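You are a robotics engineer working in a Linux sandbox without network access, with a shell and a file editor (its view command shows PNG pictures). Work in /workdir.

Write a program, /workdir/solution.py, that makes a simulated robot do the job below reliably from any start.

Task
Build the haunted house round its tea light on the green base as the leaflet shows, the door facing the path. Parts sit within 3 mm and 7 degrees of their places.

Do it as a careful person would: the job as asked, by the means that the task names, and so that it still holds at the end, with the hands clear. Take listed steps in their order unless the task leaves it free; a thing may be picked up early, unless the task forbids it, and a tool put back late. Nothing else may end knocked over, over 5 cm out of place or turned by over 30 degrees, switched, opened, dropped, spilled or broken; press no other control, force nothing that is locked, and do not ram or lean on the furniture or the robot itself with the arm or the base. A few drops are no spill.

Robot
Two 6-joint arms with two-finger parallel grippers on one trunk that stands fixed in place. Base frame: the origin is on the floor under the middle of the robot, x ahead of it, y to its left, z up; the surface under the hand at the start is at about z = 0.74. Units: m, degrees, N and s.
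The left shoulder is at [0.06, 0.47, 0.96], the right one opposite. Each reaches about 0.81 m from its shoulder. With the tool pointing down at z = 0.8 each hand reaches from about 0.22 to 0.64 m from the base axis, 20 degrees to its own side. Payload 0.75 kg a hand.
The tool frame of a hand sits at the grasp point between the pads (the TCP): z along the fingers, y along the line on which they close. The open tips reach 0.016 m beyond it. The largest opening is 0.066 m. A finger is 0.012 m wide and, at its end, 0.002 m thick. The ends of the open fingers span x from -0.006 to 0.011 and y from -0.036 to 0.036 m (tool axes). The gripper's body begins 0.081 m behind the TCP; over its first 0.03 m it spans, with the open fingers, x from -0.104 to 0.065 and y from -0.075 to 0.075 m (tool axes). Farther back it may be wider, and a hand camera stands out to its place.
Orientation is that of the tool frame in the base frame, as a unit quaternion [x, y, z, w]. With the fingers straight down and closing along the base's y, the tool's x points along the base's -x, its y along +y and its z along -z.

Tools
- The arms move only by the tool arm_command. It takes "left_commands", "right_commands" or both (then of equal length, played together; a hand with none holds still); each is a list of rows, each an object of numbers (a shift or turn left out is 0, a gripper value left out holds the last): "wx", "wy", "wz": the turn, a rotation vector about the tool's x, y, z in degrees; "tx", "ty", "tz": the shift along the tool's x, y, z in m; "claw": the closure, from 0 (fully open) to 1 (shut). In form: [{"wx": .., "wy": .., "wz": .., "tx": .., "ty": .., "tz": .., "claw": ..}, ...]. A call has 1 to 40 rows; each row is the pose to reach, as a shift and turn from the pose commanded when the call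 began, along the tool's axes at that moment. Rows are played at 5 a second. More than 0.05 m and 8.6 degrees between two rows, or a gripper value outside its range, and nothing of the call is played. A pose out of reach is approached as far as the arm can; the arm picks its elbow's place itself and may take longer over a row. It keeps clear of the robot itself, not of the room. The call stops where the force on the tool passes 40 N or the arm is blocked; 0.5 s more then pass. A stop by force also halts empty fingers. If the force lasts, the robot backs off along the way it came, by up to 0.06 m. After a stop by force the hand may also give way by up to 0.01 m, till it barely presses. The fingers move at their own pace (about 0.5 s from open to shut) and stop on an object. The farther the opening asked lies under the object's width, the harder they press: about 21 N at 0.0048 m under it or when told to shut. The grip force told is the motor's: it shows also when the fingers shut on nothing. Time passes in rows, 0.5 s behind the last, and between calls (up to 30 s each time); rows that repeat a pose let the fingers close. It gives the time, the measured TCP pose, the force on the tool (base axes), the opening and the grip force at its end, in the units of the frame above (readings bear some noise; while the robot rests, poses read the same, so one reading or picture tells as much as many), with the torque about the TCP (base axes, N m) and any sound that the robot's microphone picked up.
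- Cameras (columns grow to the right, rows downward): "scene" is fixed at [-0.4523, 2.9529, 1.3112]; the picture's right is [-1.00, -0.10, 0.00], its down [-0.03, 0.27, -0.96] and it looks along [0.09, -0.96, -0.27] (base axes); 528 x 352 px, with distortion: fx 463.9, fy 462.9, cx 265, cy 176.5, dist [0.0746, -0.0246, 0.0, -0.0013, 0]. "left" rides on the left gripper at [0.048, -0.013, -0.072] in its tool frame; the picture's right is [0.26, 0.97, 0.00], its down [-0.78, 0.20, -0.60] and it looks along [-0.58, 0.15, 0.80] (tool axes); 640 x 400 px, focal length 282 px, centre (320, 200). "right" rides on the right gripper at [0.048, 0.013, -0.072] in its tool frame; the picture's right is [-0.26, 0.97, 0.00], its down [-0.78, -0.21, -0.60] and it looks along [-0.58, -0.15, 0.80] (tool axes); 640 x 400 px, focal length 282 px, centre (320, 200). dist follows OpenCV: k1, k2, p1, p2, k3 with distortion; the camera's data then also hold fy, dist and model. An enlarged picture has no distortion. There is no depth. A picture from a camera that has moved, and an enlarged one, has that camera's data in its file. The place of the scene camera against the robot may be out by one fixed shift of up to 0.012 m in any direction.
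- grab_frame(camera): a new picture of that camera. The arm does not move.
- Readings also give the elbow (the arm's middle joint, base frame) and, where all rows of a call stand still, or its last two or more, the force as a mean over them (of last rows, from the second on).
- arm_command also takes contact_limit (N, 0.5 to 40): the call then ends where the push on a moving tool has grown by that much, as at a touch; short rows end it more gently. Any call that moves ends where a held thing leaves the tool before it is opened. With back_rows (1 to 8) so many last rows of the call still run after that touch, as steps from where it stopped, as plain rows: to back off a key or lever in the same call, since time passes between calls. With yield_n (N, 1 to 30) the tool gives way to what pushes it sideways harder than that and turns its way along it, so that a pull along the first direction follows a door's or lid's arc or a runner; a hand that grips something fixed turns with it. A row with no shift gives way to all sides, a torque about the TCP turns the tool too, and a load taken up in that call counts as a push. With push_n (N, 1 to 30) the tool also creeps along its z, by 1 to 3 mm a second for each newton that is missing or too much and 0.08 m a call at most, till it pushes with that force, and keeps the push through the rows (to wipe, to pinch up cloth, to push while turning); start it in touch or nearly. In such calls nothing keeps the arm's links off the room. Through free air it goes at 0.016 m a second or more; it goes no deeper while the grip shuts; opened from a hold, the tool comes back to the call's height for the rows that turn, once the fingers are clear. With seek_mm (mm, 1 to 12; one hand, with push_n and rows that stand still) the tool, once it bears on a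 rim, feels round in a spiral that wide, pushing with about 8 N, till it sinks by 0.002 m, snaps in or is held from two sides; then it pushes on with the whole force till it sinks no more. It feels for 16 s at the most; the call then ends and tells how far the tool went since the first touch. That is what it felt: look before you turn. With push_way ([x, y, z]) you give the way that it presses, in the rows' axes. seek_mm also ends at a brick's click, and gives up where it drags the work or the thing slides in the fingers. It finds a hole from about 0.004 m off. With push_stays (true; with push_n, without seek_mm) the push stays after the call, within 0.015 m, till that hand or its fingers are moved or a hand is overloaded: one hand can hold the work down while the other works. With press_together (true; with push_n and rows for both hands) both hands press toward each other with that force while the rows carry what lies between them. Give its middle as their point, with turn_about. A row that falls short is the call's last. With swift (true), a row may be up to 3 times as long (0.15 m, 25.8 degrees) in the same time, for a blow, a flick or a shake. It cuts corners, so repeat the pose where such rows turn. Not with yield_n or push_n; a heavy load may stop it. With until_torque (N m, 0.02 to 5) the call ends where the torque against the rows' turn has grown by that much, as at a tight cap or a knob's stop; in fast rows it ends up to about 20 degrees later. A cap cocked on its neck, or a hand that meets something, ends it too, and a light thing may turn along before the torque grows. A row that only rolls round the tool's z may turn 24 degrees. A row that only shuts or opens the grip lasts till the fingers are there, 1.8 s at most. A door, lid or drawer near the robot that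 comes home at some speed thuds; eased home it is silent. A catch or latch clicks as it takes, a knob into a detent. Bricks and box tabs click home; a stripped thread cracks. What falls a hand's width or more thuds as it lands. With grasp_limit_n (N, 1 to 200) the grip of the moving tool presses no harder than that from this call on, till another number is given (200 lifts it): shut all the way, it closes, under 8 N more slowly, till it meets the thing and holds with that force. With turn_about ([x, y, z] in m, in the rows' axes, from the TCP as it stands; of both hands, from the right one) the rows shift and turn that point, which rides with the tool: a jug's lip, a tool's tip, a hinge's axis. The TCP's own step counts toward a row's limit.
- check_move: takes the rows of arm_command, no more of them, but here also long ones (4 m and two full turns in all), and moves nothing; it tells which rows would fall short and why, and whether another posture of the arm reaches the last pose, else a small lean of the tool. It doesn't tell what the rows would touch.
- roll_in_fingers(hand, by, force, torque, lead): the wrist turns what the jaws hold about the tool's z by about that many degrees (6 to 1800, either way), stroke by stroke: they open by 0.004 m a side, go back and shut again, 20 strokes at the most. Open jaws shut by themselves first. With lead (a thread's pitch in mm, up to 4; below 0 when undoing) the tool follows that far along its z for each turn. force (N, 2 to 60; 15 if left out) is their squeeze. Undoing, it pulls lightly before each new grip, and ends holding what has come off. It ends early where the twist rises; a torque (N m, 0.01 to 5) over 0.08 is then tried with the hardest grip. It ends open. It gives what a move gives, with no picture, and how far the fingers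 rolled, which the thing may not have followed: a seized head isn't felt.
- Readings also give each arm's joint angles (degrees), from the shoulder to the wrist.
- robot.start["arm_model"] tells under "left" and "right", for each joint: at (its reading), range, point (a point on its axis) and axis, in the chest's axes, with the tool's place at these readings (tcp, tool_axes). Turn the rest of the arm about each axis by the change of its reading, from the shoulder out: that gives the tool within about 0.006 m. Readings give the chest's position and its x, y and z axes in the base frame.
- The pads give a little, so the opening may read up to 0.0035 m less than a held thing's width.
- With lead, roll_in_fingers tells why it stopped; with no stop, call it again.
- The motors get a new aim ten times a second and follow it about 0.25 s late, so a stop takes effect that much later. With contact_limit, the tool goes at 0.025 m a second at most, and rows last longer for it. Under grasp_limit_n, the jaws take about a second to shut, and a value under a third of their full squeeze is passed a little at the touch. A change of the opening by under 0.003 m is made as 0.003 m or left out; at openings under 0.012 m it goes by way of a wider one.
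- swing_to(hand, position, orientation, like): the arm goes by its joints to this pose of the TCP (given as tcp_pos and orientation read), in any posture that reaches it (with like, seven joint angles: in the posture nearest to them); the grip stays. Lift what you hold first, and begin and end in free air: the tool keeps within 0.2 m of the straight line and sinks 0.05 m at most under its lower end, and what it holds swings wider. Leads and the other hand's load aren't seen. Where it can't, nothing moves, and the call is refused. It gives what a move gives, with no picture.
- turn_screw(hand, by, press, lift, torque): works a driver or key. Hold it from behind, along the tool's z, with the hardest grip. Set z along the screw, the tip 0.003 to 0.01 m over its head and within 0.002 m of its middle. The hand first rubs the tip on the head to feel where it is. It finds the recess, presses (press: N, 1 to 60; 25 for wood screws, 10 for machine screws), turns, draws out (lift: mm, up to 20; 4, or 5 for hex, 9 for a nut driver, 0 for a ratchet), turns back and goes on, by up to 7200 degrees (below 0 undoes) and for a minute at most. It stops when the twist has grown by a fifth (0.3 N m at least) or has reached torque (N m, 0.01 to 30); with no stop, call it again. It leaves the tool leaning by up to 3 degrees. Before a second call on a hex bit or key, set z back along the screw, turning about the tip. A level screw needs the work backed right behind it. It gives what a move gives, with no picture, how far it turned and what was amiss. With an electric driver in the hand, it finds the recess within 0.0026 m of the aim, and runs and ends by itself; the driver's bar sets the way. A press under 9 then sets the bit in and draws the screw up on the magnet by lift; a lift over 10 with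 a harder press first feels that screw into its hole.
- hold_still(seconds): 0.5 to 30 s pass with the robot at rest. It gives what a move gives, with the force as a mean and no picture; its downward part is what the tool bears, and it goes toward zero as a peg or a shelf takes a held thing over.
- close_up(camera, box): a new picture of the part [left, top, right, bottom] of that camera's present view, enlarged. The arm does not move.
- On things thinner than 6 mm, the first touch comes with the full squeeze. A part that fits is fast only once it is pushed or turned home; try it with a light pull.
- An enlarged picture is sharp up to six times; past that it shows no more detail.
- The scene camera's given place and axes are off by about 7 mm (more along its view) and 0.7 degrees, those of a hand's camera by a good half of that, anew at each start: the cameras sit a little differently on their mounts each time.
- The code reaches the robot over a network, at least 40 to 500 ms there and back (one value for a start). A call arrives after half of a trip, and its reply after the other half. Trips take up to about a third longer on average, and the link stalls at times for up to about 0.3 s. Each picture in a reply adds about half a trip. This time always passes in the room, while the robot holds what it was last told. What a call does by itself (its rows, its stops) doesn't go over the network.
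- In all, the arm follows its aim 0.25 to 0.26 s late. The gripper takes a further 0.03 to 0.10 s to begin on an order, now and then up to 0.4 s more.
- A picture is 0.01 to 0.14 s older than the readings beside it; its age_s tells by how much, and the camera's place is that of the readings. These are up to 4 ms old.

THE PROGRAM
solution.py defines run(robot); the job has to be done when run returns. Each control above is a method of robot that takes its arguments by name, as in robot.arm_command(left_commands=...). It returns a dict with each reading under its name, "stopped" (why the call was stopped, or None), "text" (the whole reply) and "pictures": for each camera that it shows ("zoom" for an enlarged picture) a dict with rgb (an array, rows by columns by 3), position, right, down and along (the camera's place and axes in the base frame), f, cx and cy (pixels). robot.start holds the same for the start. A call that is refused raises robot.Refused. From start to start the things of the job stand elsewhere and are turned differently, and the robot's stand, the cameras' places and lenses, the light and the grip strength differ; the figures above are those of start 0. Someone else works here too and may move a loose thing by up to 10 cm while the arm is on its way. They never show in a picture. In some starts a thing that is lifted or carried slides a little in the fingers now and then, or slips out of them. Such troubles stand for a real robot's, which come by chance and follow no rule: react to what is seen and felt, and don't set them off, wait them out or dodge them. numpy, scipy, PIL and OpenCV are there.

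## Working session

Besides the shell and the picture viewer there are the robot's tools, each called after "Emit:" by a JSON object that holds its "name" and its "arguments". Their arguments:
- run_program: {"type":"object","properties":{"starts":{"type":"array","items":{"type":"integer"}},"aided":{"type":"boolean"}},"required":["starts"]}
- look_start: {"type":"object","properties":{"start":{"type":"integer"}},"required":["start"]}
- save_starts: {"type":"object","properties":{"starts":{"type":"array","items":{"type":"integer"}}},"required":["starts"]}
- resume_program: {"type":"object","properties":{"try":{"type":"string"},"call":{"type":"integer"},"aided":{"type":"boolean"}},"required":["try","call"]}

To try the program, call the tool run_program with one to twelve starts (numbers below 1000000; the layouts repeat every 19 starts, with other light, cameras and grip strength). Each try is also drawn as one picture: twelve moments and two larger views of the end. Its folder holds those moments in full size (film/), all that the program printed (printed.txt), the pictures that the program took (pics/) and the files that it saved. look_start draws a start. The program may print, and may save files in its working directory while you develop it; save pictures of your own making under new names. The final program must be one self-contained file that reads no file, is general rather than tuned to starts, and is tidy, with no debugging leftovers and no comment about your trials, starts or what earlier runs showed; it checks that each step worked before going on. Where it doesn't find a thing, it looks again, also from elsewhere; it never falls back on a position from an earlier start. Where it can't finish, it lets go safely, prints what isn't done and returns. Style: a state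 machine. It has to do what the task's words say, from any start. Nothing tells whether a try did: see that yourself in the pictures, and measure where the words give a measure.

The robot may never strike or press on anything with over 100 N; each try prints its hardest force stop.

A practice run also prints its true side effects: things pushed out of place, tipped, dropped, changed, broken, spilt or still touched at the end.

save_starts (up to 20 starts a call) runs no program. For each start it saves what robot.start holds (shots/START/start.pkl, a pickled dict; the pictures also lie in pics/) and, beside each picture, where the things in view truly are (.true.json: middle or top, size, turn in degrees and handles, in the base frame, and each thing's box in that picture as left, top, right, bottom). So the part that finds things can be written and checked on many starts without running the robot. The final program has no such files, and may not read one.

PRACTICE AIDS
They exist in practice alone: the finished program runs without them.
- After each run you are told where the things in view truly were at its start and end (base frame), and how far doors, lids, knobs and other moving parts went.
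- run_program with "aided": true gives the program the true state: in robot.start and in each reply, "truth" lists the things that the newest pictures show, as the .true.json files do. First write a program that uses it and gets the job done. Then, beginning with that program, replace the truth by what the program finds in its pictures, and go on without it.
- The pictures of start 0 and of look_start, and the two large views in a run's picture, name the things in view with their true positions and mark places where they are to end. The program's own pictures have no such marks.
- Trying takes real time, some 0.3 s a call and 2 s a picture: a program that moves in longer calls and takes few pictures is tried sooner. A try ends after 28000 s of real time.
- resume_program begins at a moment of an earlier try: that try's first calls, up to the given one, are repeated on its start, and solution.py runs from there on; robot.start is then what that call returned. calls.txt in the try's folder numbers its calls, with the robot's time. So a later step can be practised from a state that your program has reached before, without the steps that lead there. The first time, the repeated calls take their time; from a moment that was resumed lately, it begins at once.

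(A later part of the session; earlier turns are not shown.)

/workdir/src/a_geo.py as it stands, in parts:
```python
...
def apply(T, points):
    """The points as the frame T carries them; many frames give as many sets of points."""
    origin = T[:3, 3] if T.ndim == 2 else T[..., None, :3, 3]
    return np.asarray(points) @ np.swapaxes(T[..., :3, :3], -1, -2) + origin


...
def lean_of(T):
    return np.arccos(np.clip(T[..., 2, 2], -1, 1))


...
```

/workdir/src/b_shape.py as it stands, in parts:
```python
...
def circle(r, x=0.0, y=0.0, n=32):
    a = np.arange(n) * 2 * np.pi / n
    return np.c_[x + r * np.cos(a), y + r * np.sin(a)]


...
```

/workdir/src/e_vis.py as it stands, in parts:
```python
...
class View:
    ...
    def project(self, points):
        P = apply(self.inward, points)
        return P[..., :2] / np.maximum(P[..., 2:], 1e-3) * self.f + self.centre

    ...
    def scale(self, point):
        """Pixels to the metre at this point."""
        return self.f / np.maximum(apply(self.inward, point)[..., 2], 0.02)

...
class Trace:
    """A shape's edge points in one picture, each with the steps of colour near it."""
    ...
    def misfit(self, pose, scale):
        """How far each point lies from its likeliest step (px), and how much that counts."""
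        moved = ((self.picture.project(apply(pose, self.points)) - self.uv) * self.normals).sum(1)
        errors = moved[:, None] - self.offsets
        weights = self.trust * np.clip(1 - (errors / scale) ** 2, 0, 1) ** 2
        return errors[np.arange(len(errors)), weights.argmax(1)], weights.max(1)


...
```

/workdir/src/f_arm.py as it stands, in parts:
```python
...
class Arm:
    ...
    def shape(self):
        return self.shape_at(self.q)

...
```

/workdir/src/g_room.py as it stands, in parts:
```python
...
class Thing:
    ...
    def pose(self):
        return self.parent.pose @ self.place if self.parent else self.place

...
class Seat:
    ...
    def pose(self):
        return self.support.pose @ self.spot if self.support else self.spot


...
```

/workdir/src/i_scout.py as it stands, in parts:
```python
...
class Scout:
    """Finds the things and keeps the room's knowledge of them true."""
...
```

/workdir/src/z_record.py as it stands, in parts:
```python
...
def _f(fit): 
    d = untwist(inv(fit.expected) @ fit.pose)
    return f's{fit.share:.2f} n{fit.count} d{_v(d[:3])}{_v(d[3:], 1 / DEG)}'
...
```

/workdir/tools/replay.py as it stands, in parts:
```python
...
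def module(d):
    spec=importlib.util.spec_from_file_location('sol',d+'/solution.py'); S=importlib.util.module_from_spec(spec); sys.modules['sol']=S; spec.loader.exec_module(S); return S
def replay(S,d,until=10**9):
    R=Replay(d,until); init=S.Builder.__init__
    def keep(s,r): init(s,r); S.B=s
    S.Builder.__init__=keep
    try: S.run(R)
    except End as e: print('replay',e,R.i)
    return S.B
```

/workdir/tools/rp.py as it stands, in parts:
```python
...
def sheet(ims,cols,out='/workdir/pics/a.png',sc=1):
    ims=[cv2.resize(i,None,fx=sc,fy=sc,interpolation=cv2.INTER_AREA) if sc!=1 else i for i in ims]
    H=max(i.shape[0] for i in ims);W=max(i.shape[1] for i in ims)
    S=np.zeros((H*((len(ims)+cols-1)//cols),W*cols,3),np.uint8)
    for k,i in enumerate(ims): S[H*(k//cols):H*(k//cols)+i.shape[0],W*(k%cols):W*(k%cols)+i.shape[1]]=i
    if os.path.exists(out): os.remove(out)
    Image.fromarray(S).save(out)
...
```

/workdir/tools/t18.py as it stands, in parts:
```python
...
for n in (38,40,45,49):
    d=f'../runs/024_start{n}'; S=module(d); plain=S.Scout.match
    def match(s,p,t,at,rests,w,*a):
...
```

```bash
cd /workdir; cat src/i_scout.py src/z_record.py
```

```text
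from h_plan import *
#---
# ---------------------------------------------------------------- finding things

class Scout:
    """Finds the things and keeps the room's knowledge of them true."""

    SURE = 5.5                                  # the worth of a fit that needs no closer look

    def __init__(self, room, planner):
        self.room, self.planner = room, planner
        self.refuted = []

    def look(self, arm, points=None, border=0.0):
        return arm.picture(points, border).among([self.room.other(arm)])

    def fit(self, things, pictures, covs, doubt):
        """Fits these things together, each with what it bears."""
        room, fits = self.room, []
        for thing, cov in zip(things, covs):
            others = room.solids(room.stack(thing, things))
            fits.append(Fit([picture.among(others) for picture in pictures], room.whole(thing, things)[0], thing.pose, cov))
        return fit_edges(fits, doubt)

    def refit(self, thing, picture):
        """Corrects the pose of a thing that stands about where it is thought to; tells if it does."""
        fit, = self.fit([thing], [picture], [level_spread(thing.pose, 4, 4, 0.7, 0.4)], 3 * MM)
        if not fit.good:
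            poses = shift(thing.pose[:3, 3]) @ frame(rz(np.radians(np.arange(-45, 46, 7.5))) @ thing.pose[:3, :3])
            fit = find(fit.pictures[0], fit.shape, self.room.whole(thing)[1], poses, 0.02, (10, 10, 0.7, 0.4))
        if fit.good:
            thing.put(fit.pose)
        return fit.good

    # ---- lost things

    def match(self, picture, thing, at, rests, window, doubts=(30, 10, 1, 0.5)):
        """The best fit of a thing that lies near this point in one of these ways."""
        kind, (shape, colours) = thing.kind, self.room.whole(thing)
        yaws = np.radians(np.arange(-120, -59, 10) if kind is LEAFLET else np.arange(0, 360, 12))
        poses = [frame(rz(yaw), at) @ rest for rest in rests
                 for yaw in yaws[:len(yaws) if lean_of(rest) > DEG else len(yaws) // len(kind.turns) + 1]]
        return find(picture, shape, colours, poses, window, doubts)

    def candidates(self, thing, pictures):
        """Fits of a lost thing in wide pictures, the best first."""
        room, (shape, colours), found = self.room, self.room.whole(thing), []
        views, places = [picture.among(room.solids()) for picture in pictures], room.places()
        solids = [other for other in room.solids() if other.kind not in PLATES or other.kind.colours[0] in colours]
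        fits = [self.match(view, thing, at, thing.kind.rests, 0.5 * shape.radius)
                for picture, view in zip(pictures, views) for at in picture.among(solids).hints(shape, colours, places)]
        for fit in sorted(fits, key=lambda fit: -fit.worth):
            known = [other.pose for other in found] + [pose for kind, pose in self.refuted if kind is thing.kind]
            if len(found) < 5 and all(norm(pose[:3, 3] - fit.pose[:3, 3]) > 0.012 for pose in known):
                views.sort(key=lambda view: view is not fit.pictures[0])
                found += fit_edges([Fit(list(views), shape, fit.pose, level_spread(fit.pose, 5, 5, 1, 0.5))], 3 * MM)
        return sorted(found, key=lambda fit: -fit.worth)

    def close_look(self, points, without, used=()):
        """An enlarged picture of these points by the arm that is best placed for it."""
        options = [(*self.planner.lookout(arm, points, (0.22, 0.32, 0.42), without, None, used), arm)
                   for arm in self.room.arms if not arm.load]
        _, posture, arm = max(options, key=lambda option: option[0])
        if posture is not None:
            self.planner.go(arm, posture)
        return self.look(arm, points, 0.025)

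    def confirm(self, thing, pose):
        """Looks closely whether the thing lies there, and how."""
        room, kind = self.room, thing.kind
        thing.put(pose)
        stack, middle = room.stack(thing), apply(pose, kind.shape.middle)
        at = np.r_[middle[:2], apply(pose, kind.shape.corners)[:, 2].min()]
        view = self.close_look(thing.points(), stack).among(room.solids(stack))
        fits = [self.match(view, thing, at, [rest], 0.02) for rest in kind.rests]
        fit = max(fits, key=lambda fit: fit.worth + 0.3 * (fit is fits[0]))
        thing.put(fit.pose)
        if not (fit.good and fit.worth > 2 and fit.tint(room.whole(thing)[1]) > 0.45):
            self.refuted.append((kind, pose))
            thing.lose()

    def try_seats(self, thing):
        """Looks whether a lost part sits in one of the empty seats near which it was last."""
        room, last = self.room, thing.pose
        for seat in room.empty(room.slots) + sum(room.steps_left()[:1], []):
            near = norm((seat.pose - last)[:2, 3]) < 0.025
            if thing.lost and near and seat.kind is thing.kind and not seat.support.root.lost:
                thing.settle(seat)
                (seen, _, sits), = self.gauge([thing], [self.close_look(thing.points(), [thing])])
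                if not (seen and sits):
                    thing.lose()

    def seek(self, thing, pictures):
        """Looks for a lost thing in these pictures, and then closely at what resembles it."""
        for fit in self.candidates(thing, pictures)[:2]:
            if thing.lost and fit.worth > self.SURE:
                thing.put(fit.pose)
            elif thing.lost and fit.worth > -1 and fit.tint(self.room.whole(thing)[1]) > 0.35:
                self.confirm(thing, fit.pose)

    def sweep(self, near):
        """Yields wide pictures from ever new places: first round this point, then all over the table."""
        arms, used = self.room.arms, []
        yield [self.look(arm) for arm in arms]
        for point in [near] * 2 + list(level(grid((0.35, 0.58), (0, -0.3, 0.3)), TABLE)) + [near] * 2:
            patch, pictures = level(circle(0.07, *point[:2], 12), TABLE + 0.016), []
            for arm in arms:
                merit, posture = self.planner.lookout(arm, patch, (0.22, 0.3, 0.4), used=used)
                if merit > 0:
                    self.planner.go(arm, posture)
                    pictures.append(self.look(arm))
                    used = used[-5:] + [pictures[-1].eye]
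            yield pictures

    # ---- calibration

    def study(self, calibration, picture):
        """Adds the base as this picture shows it to the calibration; tells whether it agrees."""
        base = self.room.base
        poses = base.pose @ frame(rz(np.radians([0, -4, 4, -8, 8])))
        fit = find(picture, BASE.shape, BASE.colours, poses, 0.04, (20, 4, 20, 4))
        agrees = fit.share > 0.85 and fit.count > 100 and calibration.add(picture, fit)
        if agrees:
            base.put(calibration.base)
        return agrees

    def calibrate(self, calibration, arm):
        """Views the base from the postures that tell the most about the arm's errors."""
        room, used, wanted = self.room, [], 5
        while wanted and len(used) < 9:
            corners = apply(room.base.pose, BASE.shape.corners)
            postures = arm.chain.lookouts(corners.mean(0), (0.27, 0.33, 0.4, 0.48), (40, 52, 64, 78))
            postures = postures[room.clearance(arm, postures) > 0.05]
            posture = max(postures, key=lambda q: calibration.worth(arm.side, q) - 0.5 * np.abs(q - arm.q).max()
                          - 9 * any(np.abs(q - other).max() < 25 * DEG for other in used))
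            used.append(posture)
            self.planner.go(arm, posture)
            wanted -= self.study(calibration, self.look(arm, corners, 0.03))
        self.planner.go(arm, aside(arm))
        return wanted == 0

    # ---- parts in the hand and in the house

    def sight(self, move):
        """Measures the held part and its seat's support together; tells whether each was seen."""
        arm, thing, support = move.arm, move.thing, move.seat.support
        things = [thing] + [support] * bool(support)
        points = np.vstack([each.points() for each in things])
        pictures = [self.look(arm), self.look(self.room.other(arm), points, 0.012)]
        pad = adjoint(inv(thing.place) @ shift(PAD))
        covs = [pad @ spread((3, 1, 3), (2, 5, 2)) @ pad.T] + [level_spread(each.pose, 3, 2, 0.7, 0.4) for each in things[1:]]
        fits = self.fit(things, pictures, covs, 2.5 * MM)
        if fits[0].share < 0.75:
            thing.put(self.slid(fits[0], arm.pose @ shift(PAD), covs[0]).pose, arm)
        if support and not fits[1].good:
            self.refit(support.root, pictures[1])
        if min(fit.share for fit in fits) < 0.75:
            fits = self.fit(things, pictures, covs, 2 * MM)
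        for each, fit in zip(things, fits):
            if fit.good:
                each.correct(fit.pose)
        return fits[0].good, fits[-1].good or not support

    def slid(self, fit, pad, cov):
        """The best fit of a held part that may have slid and turned between the pads."""
        best = fit
        for x, z, turn in grid((0, -4 * MM, 4 * MM), (0, 4 * MM, 9 * MM), np.radians([0, -9, 9, -20, 20])):
            pose = pad @ frame(ry(turn), (x, 0, z)) @ inv(pad) @ fit.expected
            if best.share < 0.8:
                best = max(best, *fit_edges([Fit(fit.pictures, fit.shape, pose, cov)], 3 * MM), key=lambda fit: fit.worth)
        return best

    def gauge(self, parts, pictures):
        """For each of these seated parts: whether it is seen, its pose, and whether it sits well."""
        supports = list(dict.fromkeys(part.parent for part in parts))
        for support in supports:
            fit, = self.fit([support], pictures, [level_spread(support.pose, 3, 2, 0.7, 0.4)], 4 * MM)
            if fit.good:
                support.correct(fit.pose)
            else:
                self.refit(support.root, pictures[-1])
        things = list(dict.fromkeys(supports + parts))
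        covs = [spread(3, 3) if thing in parts else level_spread(thing.pose, 3, 2, 0.7, 0.4) for thing in things]
        fits = dict(zip(things, self.fit(things, pictures, covs, 2.5 * MM)))
        found = []
        for part in parts:
            fit, below = fits[part], fits[part.parent]
            middle = shift(part.shape.middle)
            off = untwist(inv((below if below.good else part.parent).pose @ part.seat.spot @ middle) @ fit.pose @ middle)
            found.append((fit.good, fit.pose, norm(off[:3]) < 2.5 * MM and norm(off[3:]) < 6 * DEG))
        return found
#---
import pickle as _pickle, traceback as _tb, time as _time
_run = run
_T = []
class _Recorder:
    def __init__(self, robot):
        self.robot, self.Refused, self.start = robot, robot.Refused, robot.start
        self.log = [('start', {}, self.strip(robot.start))]
    def strip(self, r):
        r = dict(r); r['pictures'] = {k: {a: b for a, b in p.items() if a != 'rgb'} for k, p in (r.get('pictures') or {}).items()}
        return r
    def __getattr__(self, name):
        def call(**kw):
            try: r = getattr(self.robot, name)(**kw)
            except self.Refused as e:
                self.log.append((name, kw, str(e))); _note('REFUSED ' + str(e)[:200]); raise
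            self.log.append((name, kw, self.strip(r)))
            if r.get('stopped'): _note('STOPPED ' + str(r['stopped'])[:200])
            return r
        return call
def _note(text):
    _T.append(f'{len(_REC.log) - 1:4d} {text}')
def _v(a, k=1000, n=1): return '[' + ' '.join(f'{x * k:.{n}f}' for x in a) + ']'
def _wrap(cls, name, after=None, before=None):
    plain = getattr(cls, name)
    def wrapped(self, *a, **k):
        memo = before(self, *a, **k) if before else None
        out = plain(self, *a, **k)
        if after: after(self, out, memo, *a, **k)
        return out
    setattr(cls, name, wrapped)
def _state(name):
    def before(self):
        m = self.move
        t = next((r['time_s'] for _, _, r in _REC.log[::-1] if isinstance(r, dict) and 'time_s' in r), 0)
        _note(f'== {name} t={t:.0f} cpu={_time.process_time():.0f}' + (f' {m.thing.kind.name} {m.arm.side} cost {m.cost:.2f} tilt {lean_of(m.seat.pose @ m.grip @ frame(DOWN)) / DEG:.0f} w {m.width * 1000:.0f}+{(m.opening - m.width) * 1000:.0f} at {_v(m.thing.pose[:3, 3])} {yaw_of(m.thing.pose) / DEG:.0f} to {_v(m.seat.pose[:3, 3])}' if name == 'approach' else '') + (f' width {m.arm.width * 1000:.1f}' if name in ('carry', 'drag', 'aim') else ''))
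    _wrap(Builder, name, before=before)
for _n in 'survey find_base calibrate search choose approach grasp drag carry aim insert release check inspect recover give_up park report'.split(): _state(_n)
def _f(fit): 
    d = untwist(inv(fit.expected) @ fit.pose)
    return f's{fit.share:.2f} n{fit.count} d{_v(d[:3])}{_v(d[3:], 1 / DEG)}'
_wrap(Builder, 'setback', before=lambda s, r, st: _note(f'SETBACK {r}'))
_wrap(Scout, 'fit', lambda s, out, m, things, *a: [_note(f'   fit {t.kind.name}: {_f(f)}') for t, f in zip(things, out)])
_wrap(Scout, 'refit', lambda s, out, m, t, p: _note(f'   refit {t.kind.name} {out} {_v(t.pose[:3, 3])} {yaw_of(t.pose) / DEG:.1f} lean {lean_of(t.pose) / DEG:.1f}'))
_wrap(Scout, 'study', lambda s, out, m, c, p: _note(f'   study {p.side} {out}'))
_wrap(Scout, 'slid', lambda s, out, m, *a: _note(f'   slid {_f(out)}'))
_wrap(Scout, 'gauge', lambda s, out, m, parts, p: _note('   gauge ' + ' '.join(f'{int(a)}{int(c)}' for a, b, c in out)))
_wrap(Scout, 'candidates', lambda s, out, m, t, p: _note(f'   cand {t.kind.name} ' + ' | '.join(f'{_v(f.pose[:3, 3], n=0)} l{lean_of(f.pose) / DEG:.0f} s{f.share:.2f} w{f.worth:.1f} t{f.tint(s.room.whole(t)[1]):.2f}' for f in out[:3])))
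_wrap(Scout, 'confirm', lambda s, out, m, t, p: _note(f'   confirm {t.kind.name} {not t.lost} {_v(t.pose[:3, 3])} {yaw_of(t.pose) / DEG:.0f} l{lean_of(t.pose) / DEG:.0f}'))
_wrap(Scout, 'match', lambda s, out, m, p, t, at, rests, w, *a: w == 0.02 and _note(f'      match l{lean_of(out.pose) / DEG:.0f} s{out.share:.2f} n{out.count} w{out.worth:.1f} t{out.tint(s.room.whole(t)[1]):.2f}'))
_STEPS = []
_wrap(Arm, 'slide', lambda s, out, m, tip, goal: _STEPS.append((apply(s.pose, tip), s.borne)))
_wrap(Arm, 'home_in', lambda s, out, m, tip, goal, w: _note(f'   homed {_v(apply(s.pose, tip) - goal, n=2)} in {len(_STEPS)}'), lambda *a: _STEPS.clear())
_wrap(Arm, 'lower', lambda s, out, m, tip, goal, e: _note(f'   lower e{e * 1000:.0f} left {out * 1000:.1f} n{len(_STEPS)} ' + ' '.join(f'{_v(p - goal - e * UP)}{f:.1f}' for p, f in _STEPS)), lambda *a: _STEPS.clear())
_wrap(Planner, 'way', lambda s, out, m, arm, g: not out and _note(f'   no way {arm.side} {_v(arm.q, 1 / DEG, 0)} {_v(g, 1 / DEG, 0)}'))
_wrap(Scout, 'try_seats', lambda s, out, m, t: _note(f'   try_seats {t.kind.name} {not t.lost}'))
def run(robot):
    global _REC
    _REC = rec = _Recorder(robot)
    try: _run(rec)
    except Exception: print(_tb.format_exc()[-900:]); _note(_tb.format_exc())
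    finally:
        if type(robot).__name__ != 'Replay':
            _pickle.dump(rec.log, open('log.pkl', 'wb')); open('trace.txt', 'w').write('\n'.join(_T) + '\n')
```

```bash
cd /workdir; cat src/j_build.py; cat tools/rp.py tools/replay.py
```

```text
from i_scout import *
#---
# ---------------------------------------------------------------- the job

class Builder:
    """The state machine: each state does one step, checks it, and returns the next state."""

    PATIENCE = 12                               # setbacks borne before the next part sits
    NUDGES = np.array([(0, 0), (0, 0), (1, 0), (-1, 0), (0, 1), (0, -1)]) * 0.9 * MM

    def __init__(self, robot):
        self.refused, self.calibration = robot.Refused, Calibration()
        self.room = Room([Arm(robot, side, self.calibration) for side in SIDES])
        self.planner = Planner(self.room)
        self.scout = Scout(self.room, self.planner)
        self.pictures = []                      # wide ones, not yet searched
        self.chores = None                      # the moves that make the site ready, once planned
        self.move, self.setbacks, self.ending = Move(), 0, False

    def run(self):
        state = self.survey
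        while state:
            try:
                state = state()
            except (Trouble, self.refused) as trouble:
                state = self.setback(trouble, self.recover)

    def setback(self, reason, state):
        print(f'Setback: {reason}')
        self.setbacks += 1
        if self.setbacks > self.PATIENCE + 4:
            return self.report
        return self.give_up if self.setbacks > self.PATIENCE and not self.ending else state

    # ---- getting to know the table

    def survey(self):
        """Takes wide pictures of the whole table."""
        self.calibration.forget()
        self.pictures = []
        for thing in self.room.things:
            thing.lost = thing.parent is None
        for arm in self.room.arms:
            arm.swing(aside(arm))
        for arm in self.room.arms:
            for posture in overviews(arm)[::-1]:
                arm.travel([posture])
                self.pictures.append(self.scout.look(arm))
        return self.find_base

    def find_base(self):
        base = self.room.base
        for pictures in itertools.chain([self.pictures], self.scout.sweep(self.room.cells.mean(0))):
            fits = [self.scout.match(picture, base, at, BASE.rests, 0.06, (20, 4, 20, 4)) for picture in pictures
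                    for at in picture.hints(BASE.shape, BASE.colours, self.room.cells)]
            fit = max(fits, key=lambda fit: fit.worth, default=None)
            if fit and fit.worth > 4:
                base.put(levelled(fit.pose))
                return self.calibrate
        return self.give_up

    def calibrate(self):
        """Finds the arms' errors from views of the base."""
        for picture in self.pictures:
            self.scout.study(self.calibration, picture)
        if not all(self.scout.calibrate(self.calibration, arm) for arm in self.room.arms):
            return self.setback('the views of the base disagree', self.survey)
        for picture in self.pictures:
            chain = self.calibration.chains[picture.side]
            picture.put(chain.tool(picture.q), chain.mount)
        return self.search

    def search(self):
        """Looks for all that is lost."""
        room, lost = self.room, [thing for thing in self.room.things if thing.lost]
        near = next((thing.pose[:3, 3] for thing in lost if thing.place is not None), room.cells.mean(0))
        first, self.pictures, self.scout.refuted = [self.pictures] * bool(self.pictures), [], []
        if self.chores:
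            self.chores = None
        for thing in lost:
            if thing.place is not None:
                self.scout.try_seats(thing)
        for pictures in itertools.chain(first or [[]], self.scout.sweep(near)):
            for thing in lost:
                if thing.lost:
                    self.scout.seek(thing, pictures)
            room.chart(pictures)
            if not any(thing.lost for thing in lost):
                return self.choose
        return self.give_up

    # ---- moving a thing

    def choose(self):
        """Decides what to move next."""
        room, planner = self.room, self.planner
        if any(thing.lost for thing in room.things):
            return self.search
        if any(arm.load for arm in room.arms):
            return self.carry
        if not room.steps_left():
            return self.inspect
        fresh = self.chores is None
        if fresh:
            self.chores = planner.arrangement()
        seats = room.steps_left()[0]
        self.move = self.chores[0] if self.chores else planner.next_move(seats) or planner.detour(seats)
        if self.move.cost >= HOPEFUL and not fresh:
            self.chores = None
            return self.choose
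        return self.approach if self.move else self.give_up

    def approach(self):
        """Brings the hand over the thing and looks whether that is still where it was."""
        move, planner = self.move, self.planner
        arm, root, before = move.arm, move.thing.root, move.pick
        planner.go(arm, planner.hover(move))
        planner.watch(move)
        if not self.scout.refit(root, self.scout.look(arm, root.points(), 0.03)):
            root.lose()
            return self.setback(f'the {root.kind.name} is not where it was', self.search)
        moved = untwist(inv(before) @ move.pick)
        if norm(moved[:3]) > 6 * MM or norm(moved[3:]) > 8 * DEG:
            self.chores = None if self.chores else self.chores
            return self.setback(f'the {root.kind.name} has moved', self.choose)
        return self.grasp

    def grasp(self):
        move = self.move
        arm, thing, goal = move.arm, move.thing, move.pick
        arm.grip(move.opening)
        self.planner.go(arm, arm.chain.joints(raised(goal, 12 * MM)))
        arm.home_in(PAD, apply(goal, PAD), min(MM, (move.opening - move.width) / 6))
        if norm(apply(arm.pose, PAD) - apply(goal, PAD)) < 4 * MM:
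            arm.grip(0)
            if max(move.width - 4 * MM, 1.5 * MM) < arm.width < move.width + 2.5 * MM:
                self.take(move)
                return self.drag if thing is self.room.base else self.carry
            if arm.width < 1.5 * MM and self.setbacks > 1:
                thing.lose()
            arm.grip(move.opening)
        self.withdraw(arm)
        return self.setback(f'the {thing.kind.name} was not gripped well', self.choose)

    def take(self, move):
        """Notes how the hand holds the thing, which the pads have centred and lined up."""
        arm, thing = move.arm, move.thing
        slip = untwist(inv(shift(PAD)) @ inv(arm.pose) @ move.pick @ shift(PAD)) * [1, 0, 1, 0, 1, 0]
        thing.put(arm.pose @ shift(PAD) @ twist(slip) @ inv(move.grip @ shift(PAD)), arm)
        arm.load = thing

    def drag(self):
        """Slides the base over the table."""
        move = self.move
        move.arm.travel(move.arm.chain.joints(move.way[1:] @ inv(move.thing.place)), 0.009)
        move.arm.relax()
        return self.release

    def carry(self):
        """Brings the held part over its seat, or else over one that this hold allows."""
        planner, arm = self.planner, self.move.arm
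        slack = max(self.move.opening - self.move.width, planner.TIGHT)
        wanted = [] if self.ending else [[self.move.seat], self.room.steps_left()[0]]
        for seats in itertools.chain(wanted, map(planner.stops, [arm.load])):
            move = planner.onward(arm, seats, slack) or planner.onward(arm, seats, planner.TIGHT)
            if move:
                break
        else:
            raise Trouble(f'there is no place for the {arm.load.kind.name}')
        move.thing.place, move.turn, self.move = move.thing.place @ move.turn, np.eye(4), move
        planner.go(arm, arm.chain.joints(raised(move.seat.pose @ move.grip, move.seat.entry + 0.03)))
        planner.watch(move)
        return self.aim

    def aim(self):
        """Measures the part against its seat."""
        move, used = self.move, []
        for _ in range(3):
            part_seen, seat_seen = self.scout.sight(move)
            if part_seen and seat_seen:
                return self.insert if self.planner.onward(move.arm, [move.seat], self.planner.TIGHT) else self.carry
            used.append(self.room.other(move.arm).view().eye)
            self.planner.watch(move, used)
        if seat_seen:
            return self.insert
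        move.seat.support.root.lose()
        return self.setback(f'the {move.seat.support.kind.name} is not where it was', self.search)

    def insert(self):
        """Lowers the part into its seat and feels whether it goes all the way."""
        arm, thing, seat = self.move.arm, self.move.thing, self.move.seat
        tip, goal = thing.place[:3, 3], seat.pose[:3, 3] + np.r_[self.NUDGES[self.setbacks % len(self.NUDGES)], 0]
        arm.travel(arm.chain.joints(raised(seat.pose @ inv(thing.place), seat.entry + np.array([24, 14]) * MM)), 0.008)
        if arm.lower(tip, goal, seat.entry) < np.clip(0.4 * seat.entry, 2 * MM, 6 * MM):
            return self.release
        self.planner.rise(arm, 0.02)
        return self.setback(f'the {thing.kind.name} did not go in', self.carry)

    def release(self):
        move = self.move
        arm, thing = move.arm, move.thing
        if thing is self.room.base:
            thing.put(levelled(thing.pose))
        else:
            thing.settle(move.seat)
        arm.load = None
        arm.grip(move.opening)
        self.withdraw(arm)
        if self.chores and thing is self.chores[0].thing:
            self.chores.pop(0)
        return self.give_up if self.ending else self.check

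    def withdraw(self, arm):
        self.planner.rise(arm, 0.02)
        arm.grip(WIDEST)

    def check(self):
        """Looks whether the thing has stayed where it was put."""
        scout, arm, thing = self.scout, self.move.arm, self.move.thing
        if not thing.parent:
            if not scout.refit(thing, scout.look(arm, thing.points(), 0.03)):
                thing.lose()
            return self.choose
        points = np.r_[thing.points(), thing.parent.points()]
        pictures = [scout.look(arm), scout.look(self.room.other(arm), points, 0.012)]
        for more in (2, 1, 0):
            (seen, pose, sits), = scout.gauge([thing], pictures)
            if seen and sits:
                self.setbacks *= thing in self.room.spare(thing.kind)
                return self.choose
            if more:
                pictures.append(scout.close_look(points, [thing, thing.parent], [picture.eye for picture in pictures]))
        if seen:
            thing.put(pose)
        else:
            thing.lose()
        return self.setback(f'the {thing.kind.name} does not sit well', self.choose)

    # ---- the end, and trouble

    def inspect(self):
        """Looks the whole house over from two sides."""
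        room, scout = self.room, self.scout
        house, pictures = room.stack(room.base), []
        points = np.vstack([thing.points(8) for thing in house])
        for _ in range(2):
            pictures.append(scout.close_look(points, house, [picture.eye for picture in pictures]))
        for part, (seen, pose, sits) in zip(house[1:], scout.gauge(house[1:], pictures)):
            if seen and not sits and room.stack(part) == [part] and part.kind in (CHIMNEY, BAT, TREE, STONE):
                part.put(pose)
                return self.setback(f'the {part.kind.name} has shifted', self.choose)
        return self.park

    def recover(self):
        """Frees the arms after a move that went wrong."""
        for arm in self.room.arms:
            if arm.load and (arm.load is self.room.base or not arm.holds()):
                arm.load.lose()
                arm.load, opening = None, arm.opening + self.planner.TIGHT
                arm.grip(min(opening, WIDEST))
            self.planner.rise(arm, 0.02)
            if not arm.load:
                arm.grip(WIDEST)
        if self.ending:
            return self.give_up
        return self.choose if self.calibration.views else self.survey

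    def give_up(self):
        """Sets down what a hand still holds."""
        self.ending = True
        return self.carry if any(arm.load for arm in self.room.arms) else self.park

    def park(self):
        self.ending = True
        for arm in self.room.arms:
            self.planner.go(arm, aside(arm))
        return self.report

    def report(self):
        missing = [seat.kind.name for step in self.room.steps_left() for seat in step]
        print('Not done: ' + ', '.join(missing) + '.' if missing else 'The house is built.')


def run(robot):
    Builder(robot).run()
"""offline helpers: recorded runs, overlays"""
import sys,pickle,glob,json,os,cv2,re
sys.path.insert(0,'/workdir/src')
import numpy as np
from PIL import Image
np.set_printoptions(precision=2,suppress=True,linewidth=200)
def rundir(n): return glob.glob(f'/workdir/runs/{n:03d}_*')[0] if isinstance(n,int) else n
def runs(k): return sorted(glob.glob(f'/workdir/runs/{k:03d}_*'),key=lambda d:int(d.split('start')[1]))
def load(d):
    L=pickle.load(open(d+'/log.pkl','rb'))
    F=sorted([f for f in glob.glob(d+'/pics/*.png') if not os.path.basename(f).startswith('000_')],key=lambda f:int(os.path.basename(f).split('_')[0]))
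    for i,(name,kw,r) in enumerate(L):
        if isinstance(r,dict):
            for k,p in r['pictures'].items(): p['file']=f'{d}/pics/000_{k}.png' if i==0 else F.pop(0) if F else None
    return L
def withrgb(r):
    r=dict(r); r['pictures']={k:dict(p,rgb=np.array(Image.open(p['file']).convert('RGB'))) for k,p in r['pictures'].items()}; return r
class End(BaseException): pass
class Replay:
    class Refused(Exception): pass
    def __init__(s,d,until=10**9): s.L=load(d); s.start=withrgb(s.L[0][2]); s.i=0; s.until=until
    def __getattr__(s,name):
        def call(**kw):
            s.i+=1
            if s.i>=len(s.L) or s.i>s.until: raise End('end')
            n,k,r=s.L[s.i]
            if n!=name: raise End(f'diverged at {s.i}: {n} vs {name}')
            if isinstance(r,str): raise s.Refused(r)
            return withrgb(r)
        return call
def pictures(d,M,cal=None):
    """all pictures of a run as M.Picture"""
    R=Replay(d); cal=cal or M.Calibration(); arms={s:M.Arm(R,s,cal) for s in M.SIDES}; out=[]
    for i,(n,kw,r) in enumerate(R.L):
        if not i or isinstance(r,str): continue
        if n in('grab_frame','close_up'):
            a=arms[kw['camera']]; a.opening=a.width
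            class One:
                def grab_frame(s,camera): return {'pictures':{camera:list(withrgb(r)['pictures'].values())[0]}}
            a.robot=One(); p=a.picture(); p.call=i; p.zoom=n=='close_up'; out.append(p)
        else:
            for s,a in arms.items():
                if s+'_tcp_pos' in r: a.note(r)
    return out
def sheet(ims,cols,out='/workdir/pics/a.png',sc=1):
    ims=[cv2.resize(i,None,fx=sc,fy=sc,interpolation=cv2.INTER_AREA) if sc!=1 else i for i in ims]
    H=max(i.shape[0] for i in ims);W=max(i.shape[1] for i in ims)
    S=np.zeros((H*((len(ims)+cols-1)//cols),W*cols,3),np.uint8)
    for k,i in enumerate(ims): S[H*(k//cols):H*(k//cols)+i.shape[0],W*(k%cols):W*(k%cols)+i.shape[1]]=i
    if os.path.exists(out): os.remove(out)
    Image.fromarray(S).save(out)
def overlay(P,items,text='',spacing=3,im=None):
    from a_geo import apply
    im=(P.rgb if im is None else im).copy(); cols=[(255,0,255),(0,255,255),(255,255,0),(255,80,0),(0,120,255)]
    for i,(sh,T) in enumerate(items):
        pts,n,o=P.edge_points(sh,T,spacing)
        for u,v in P.project(apply(T,pts)): im[int(round(v)),int(round(u))]=cols[i%5]
    im=np.ascontiguousarray(im[::-1,::-1]); cv2.putText(im,text,(4,16),0,0.55,(0,255,0),2); return im
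def loadpic(f):
    p=json.load(open(f[:-4]+'.json')); p={k:(np.array(v) if isinstance(v,list) else v) for k,v in p.items()}
    p['rgb']=np.array(Image.open(f).convert('RGB')); return p
def pictures0(d,M,cal=None):
    """from the picture files alone (open fingers)"""
    n=int(d.split('start')[1]); st=pickle.load(open(f'/workdir/shots/{n}/start.pkl','rb'))
    class R: start=st
    cal=cal or M.Calibration(); arms={s:M.Arm(R,s,cal) for s in M.SIDES}; out=[]; side='left'
    for f in sorted(glob.glob(d+'/pics/*.png')):
        i,k=os.path.basename(f)[:-4].split('_')
        if i=='000': continue
        if k!='zoom': side=k
        p=loadpic(f); u,_,vt=np.linalg.svd(np.c_[p['right'],p['down'],p['along']])
        q=M.Chain(side).joints(M.frame(u@vt,p['position']-arms[side].skew)@M.inv(M.MOUNT[side]))
        P=M.Picture(p,side,q,cal.chains[side].tool(q),cal.chains[side].mount,M.finger_shape(0.066),arms[side].white); arms[side].white=P.white; P.call=int(i); P.zoom=k=='zoom'; out.append(P)
    return out
def pics19(n,M):
    cal=M.Calibration(); e,B=pickle.load(open('/workdir/tools/cal19.pkl','rb'))[n]; cal.adopt(e,B,None)
    return pictures0(f'/workdir/runs/019_start{n}',M,cal),cal
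def truth(n):
    out=[]
    for f in sorted(glob.glob(f'/workdir/shots/{n%19}/pics/*.true.json')):
        for x in json.load(open(f))['things']:
            if not any(x['name']==y['name'] and x['centre']==y['centre'] for y in out): out.append(x)
    return out
"""replay(d, until) with the run's own solution.py; returns the module"""
from rp import *
import importlib.util
def module(d):
    spec=importlib.util.spec_from_file_location('sol',d+'/solution.py'); S=importlib.util.module_from_spec(spec); sys.modules['sol']=S; spec.loader.exec_module(S); return S
def replay(S,d,until=10**9):
    R=Replay(d,until); init=S.Builder.__init__
    def keep(s,r): init(s,r); S.B=s
    S.Builder.__init__=keep
    try: S.run(R)
    except End as e: print('replay',e,R.i)
    return S.B
```

```bash
cd /workdir; for n in 38 40 45 46 49; do echo "== $n"; grep -E "cand chim|confirm|match" runs/024_start$n/trace.txt | head -24; done | cut -c1-200; ls tools; cat tools/t20.py | head -40
```

```text
== 38
  42       match l0 s0.92 n123 w4.1 t0.60
  42       match l132 s0.51 n97 w-0.3 t0.30
  42    confirm tea light True [342.3 32.1 740.9] 15 l0
  42    cand chimney [311 -325 740] l0 s0.68 w1.6 t0.86 | [641 -193 772] l180 s0.61 w0.9 t0.71 | [311 -333 772] l180 s0.63 w0.9 t0.50
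  44       match l0 s0.62 n139 w0.8 t0.65
  44       match l86 s0.32 n145 w-2.8 t0.52
  44       match l180 s0.42 n120 w-1.4 t0.67
  44    confirm chimney False [311.4 -324.9 739.2] 71 l0
  46       match l1 s0.67 n154 w1.5 t0.66
  46       match l85 s0.34 n111 w-2.2 t0.76
  46       match l179 s0.42 n130 w-1.5 t0.49
  46    confirm chimney False [637.5 -191.3 739.9] 33 l1
  46    cand chimney [311 -333 772] l180 s0.63 w0.9 t0.50 | [666 -185 746] l86 s0.57 w0.3 t0.86 | [635 -188 747] l86 s0.49 w-1.0 t0.83
  48       match l0 s0.56 n124 w0.1 t0.90
  48       match l86 s0.41 n108 w-1.4 t0.40
  48       match l180 s0.44 n113 w-1.2 t0.84
  48    confirm chimney False [311.5 -325.1 738.9] 71 l0
  50       match l1 s0.67 n161 w1.6 t0.71
  50       match l85 s0.29 n140 w-3.1 t0.59
  50       match l179 s0.41 n136 w-1.7 t0.53
  50    confirm chimney False [637.9 -191.4 739.7] 33 l1
  52    cand chimney [639 -191 740] l0 s0.75 w2.4 t0.95 | [653 -204 746] l86 s0.41 w-1.5 t0.93
  53       match l1 s0.69 n153 w1.7 t0.64
  53       match l86 s0.34 n109 w-2.2 t0.80
== 40
  43       match l0 s0.94 n584 w9.3 t0.88
  43    confirm wall holder True [274.0 283.6 740.6] -90 l0
  45       match l0 s0.97 n357 w7.9 t0.94
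  45       match l122 s0.48 n308 w-1.2 t0.57
  45       match l91 s0.49 n238 w-0.9 t0.66
  45       match l180 s0.47 n292 w-1.4 t0.47
  45    confirm roof True [382.6 406.6 741.2] 154 l0
  47       match l0 s0.93 n119 w4.2 t0.60
  47       match l132 s0.66 n99 w1.1 t0.47
  47    confirm tea light True [264.5 412.9 740.6] 14 l0
  47    cand chimney [471 -291 740] l0 s0.80 w3.9 t0.96 | [282 159 740] l0 s0.77 w3.2 t0.55 | [472 -293 772] l180 s0.70 w2.1 t0.38
  49       match l0 s0.65 n139 w1.2 t0.47
  49       match l86 s0.33 n141 w-2.6 t0.43
  49       match l179 s0.51 n120 w-0.5 t0.51
  49    confirm chimney False [470.9 -291.7 739.3] 77 l0
  51       match l1 s0.71 n138 w1.9 t0.34
  51       match l86 s0.35 n123 w-2.2 t0.36
  51       match l179 s0.37 n122 w-2.0 t0.52
  51    confirm chimney False [282.6 159.3 738.6] 59 l1
  51    cand chimney [472 -293 772] l180 s0.70 w2.1 t0.38 | [481 -328 746] l86 s0.50 w-0.8 t0.94
  52       match l1 s0.69 n140 w1.6 t0.48
  52       match l86 s0.39 n142 w-1.9 t0.41
  52       match l179 s0.50 n120 w-0.5 t0.50
  52    confirm chimney False [471.0 -291.6 738.9] 78 l1
== 45
  43       match l0 s0.94 n119 w4.3 t0.64
  43       match l132 s0.64 n99 w0.9 t0.48
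  43    confirm tea light True [309.3 452.1 739.7] -4 l0
  43    cand chimney [248 -151 740] l0 s0.82 w4.1 t0.88 | [419 -252 740] l0 s0.80 w3.9 t0.97 | [417 -250 772] l180 s0.68 w1.8 t0.59
  45       match l0 s0.60 n139 w0.6 t0.56
  45       match l86 s0.36 n99 w-1.9 t0.38
  45       match l179 s0.49 n119 w-0.7 t0.58
  45    confirm chimney False [247.2 -150.9 740.1] 3 l0
  47       match l0 s0.67 n119 w1.3 t0.66
  47       match l86 s0.51 n103 w-0.4 t0.49
  47       match l179 s0.40 n103 w-1.5 t0.68
  47    confirm chimney False [418.4 -251.4 739.8] -8 l0
  47    cand chimney [417 -250 772] l180 s0.68 w1.8 t0.59 | [253 617 746] l86 s0.69 w0.7 t0.58
  48       match l1 s0.71 n119 w1.7 t0.66
  48       match l86 s0.52 n103 w-0.3 t0.50
  48       match l179 s0.38 n103 w-1.7 t0.66
  48    confirm chimney False [418.7 -251.3 739.1] 82 l1
  50       match l1 s0.58 n143 w0.3 t0.00
  50       match l85 s0.53 n149 w-0.3 t0.00
  50       match l179 s0.52 n131 w-0.4 t0.00
  50    confirm chimney False [238.9 585.9 740.7] 15 l1
  52    cand chimney 
  52    cand chimney 
  56    cand chimney 
== 46
  42       match l0 s0.95 n120 w4.4 t0.63
  42       match l131 s0.54 n99 w-0.1 t0.34
  42    confirm tea light True [346.1 378.5 740.6] 14 l0
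  42    cand chimney [249 -112 740] l0 s0.81 w3.8 t0.93 | [249 -261 740] l0 s0.81 w2.4 t0.79
  44       match l1 s0.74 n113 w2.1 t0.91
  44       match l86 s0.42 n101 w-1.3 t0.69
  44       match l179 s0.49 n108 w-0.6 t0.76
  44    confirm chimney True [249.7 -112.0 738.4] 37 l1
  44    cand chimney [249 -261 740] l0 s0.81 w2.4 t0.79
  45       match l0 s0.67 n160 w1.5 t0.48
  45       match l85 s0.42 n166 w-1.6 t0.48
  45       match l179 s0.55 n136 w0.0 t0.56
  45    confirm chimney False [249.4 -261.9 739.5] 20 l0
  47    cand chimney 
  51    cand chimney 
  55    cand chimney 
  60    cand chimney 
  62    cand chimney [250 -259 772] l180 s0.69 w0.9 t0.90
  64       match l1 s0.70 n118 w1.6 t0.42
  64       match l86 s0.46 n98 w-0.9 t0.28
  64       match l179 s0.44 n122 w-1.2 t0.44
  64    confirm chimney False [250.0 -261.7 738.6] 20 l1
  68    cand chimney [297 512 746] l86 s0.59 w0.3 t0.96 | [154 417 746] l86 s0.54 w-0.0 t0.84 | [136 466 746] l86 s0.41 w-0.8 t0.85
  70       match l1 s0.19 n151 w-4.4 t0.00
== 49
  43       match l0 s0.80 n538 w5.7 t0.77
  43       match l123 s0.44 n454 w-2.3 t0.55
  43       match l90 s0.33 n350 w-4.2 t0.77
  43       match l180 s0.22 n445 w-7.0 t0.43
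  43    confirm roof True [293.4 386.1 741.1] 41 l0
  45       match l0 s0.93 n124 w4.2 t0.60
  45       match l132 s0.60 n99 w0.5 t0.33
  45    confirm tea light True [451.6 393.3 740.6] -4 l0
  45    cand chimney [391 -129 740] l0 s0.79 w3.8 t0.96 | [381 -305 740] l0 s0.75 w2.7 t0.96 | [391 -129 772] l180 s0.61 w0.9 t0.67
  47       match l0 s0.70 n151 w1.8 t0.83
  47       match l85 s0.26 n111 w-3.0 t0.73
  47       match l180 s0.42 n130 w-1.5 t0.55
  47    confirm chimney False [392.8 -132.3 736.6] 75 l0
  49       match l0 s0.69 n118 w1.5 t0.65
  49       match l86 s0.52 n113 w-0.3 t0.57
  49       match l179 s0.46 n103 w-0.9 t0.64
  49    confirm chimney False [380.7 -305.5 739.4] 13 l0
  49    cand chimney [391 -129 772] l180 s0.61 w0.9 t0.67 | [224 503 740] l0 s0.57 w0.1 t0.46 | [381 -309 772] l180 s0.50 w-0.6 t0.36
  50       match l1 s0.65 n153 w1.2 t0.74
  50       match l85 s0.30 n141 w-2.9 t0.81
  50       match l180 s0.38 n131 w-2.0 t0.56
  50    confirm chimney False [391.2 -129.7 738.3] 75 l1
  52       match l0 s0.49 n133 w-0.7 t0.00
  52       match l85 s0.48 n143 w-0.9 t0.00
armsim.py
cal19.pkl
calls.py
dry.py
ins.py
lag2.py
lag3.py
lag4.py
lag5.py
lag6.py
lag7.py
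lag8.py
lagv.py
plot.py
replay.py
rp.py
sim.py
t1.py
t10.py
t11.py
t12.py
t13.py
t14.py
t15.py
t16.py
t17.py
t18.py
t19.py
t2.py
t20.py
t3.py
t4.py
t5.py
t6.py
t7.py
t8.py
t9.py
v19.pkl
v19top.pkl
from replay import *
d='../runs/024_start47'; S=module(d); plain=S.find; ims=[]; solve=S.Calibration.solve
def find(p,shape,c,poses,w,doubts):
    f=plain(p,shape,c,poses,w,doubts)
    if w==.04:
        print(len(S._REC.log)-1,p.side,S._f(f),'q',p.q/S.DEG,'white',p.white)
        if len(S._REC.log)>19: ims.append(overlay(p,[(shape,f.pose)],f'{len(S._REC.log)-1} s{f.share:.2f}',6))
    return f
def sv(s):
    e=solve(s); print('    misfit %.1f'%e); return e
S.find=find; S.Calibration.solve=sv
replay(S,d,36); sheet(ims,3,sc=.66)
```

```bash
cd /workdir/tools; export OMP_NUM_THREADS=1; cat > t21.py <<'E'
from replay import *
import sys
ims=[]
for n in map(int,sys.argv[1:]):
    d=f'../runs/024_start{n}'; S=module(d); plain=S.Scout.match
    def match(s,p,t,at,rests,w,*a,plain=plain,S=S):
        f=plain(s,p,t,at,rests,w,*a)
        if w==.02 and t.kind is S.CHIMNEY and S.lean_of(rests[0])<.1:
            c=p.project(S.apply(f.pose,f.shape.middle)); sc=p.scale(f.pose[:3,3]); h=int(sc*.028)
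            big=cv2.resize(p.rgb,None,fx=3,fy=3,interpolation=cv2.INTER_CUBIC); raw=big.copy()
            tr=S.Trace(p,f.shape,f.pose,3); e,wt=tr.misfit(f.pose,1.5)
            for (u,v),ee,ww in zip((tr.uv+.5)*3,e,wt): cv2.circle(big,(int(u),int(v)),2,(0,255,0) if ww>.08 and abs(ee)<1.2 else (0,0,255),-1)
            for im in (raw,big):
                im=cv2.getRectSubPix(im,(6*h,6*h),tuple(((c+.5)*3).tolist())); ims.append(cv2.resize(im,(330,330),interpolation=cv2.INTER_AREA)[::-1,::-1])
            print(n,'scale px/mm %.1f'%(sc/1000),S._f(f))
        return f
    S.Scout.match=match
    replay(S,d,{38:47,40:52,45:48,46:46,49:50}[n])
sheet(ims,4)
E
time python t21.py 38 40 49
```

```text
38 scale px/mm 4.4 s0.62 n139 d[0.5 -0.0 -0.9][0.2 -0.0 11.0]
38 scale px/mm 4.5 s0.67 n154 d[-0.2 0.0 -0.7][0.2 0.9 -3.3]
replay end 48
40 scale px/mm 4.4 s0.65 n139 d[-0.3 0.1 -0.9][0.2 0.1 5.2]
40 scale px/mm 4.4 s0.71 n138 d[0.3 -0.1 -1.6][0.6 0.1 10.9]
40 scale px/mm 4.4 s0.69 n140 d[0.2 0.2 -1.6][1.1 0.2 5.7]
replay end 53
49 scale px/mm 4.4 s0.70 n151 d[-3.9 -2.6 -3.4][0.2 -0.1 -9.2]
49 scale px/mm 4.4 s0.69 n118 d[-0.7 -0.0 -0.6][0.1 0.3 13.4]
49 scale px/mm 4.5 s0.65 n153 d[-2.1 -1.6 -2.5][0.7 -0.8 -9.4]
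replay end 51
real	1m26.222s
user	1m25.443s
sys	0m0.824s
```

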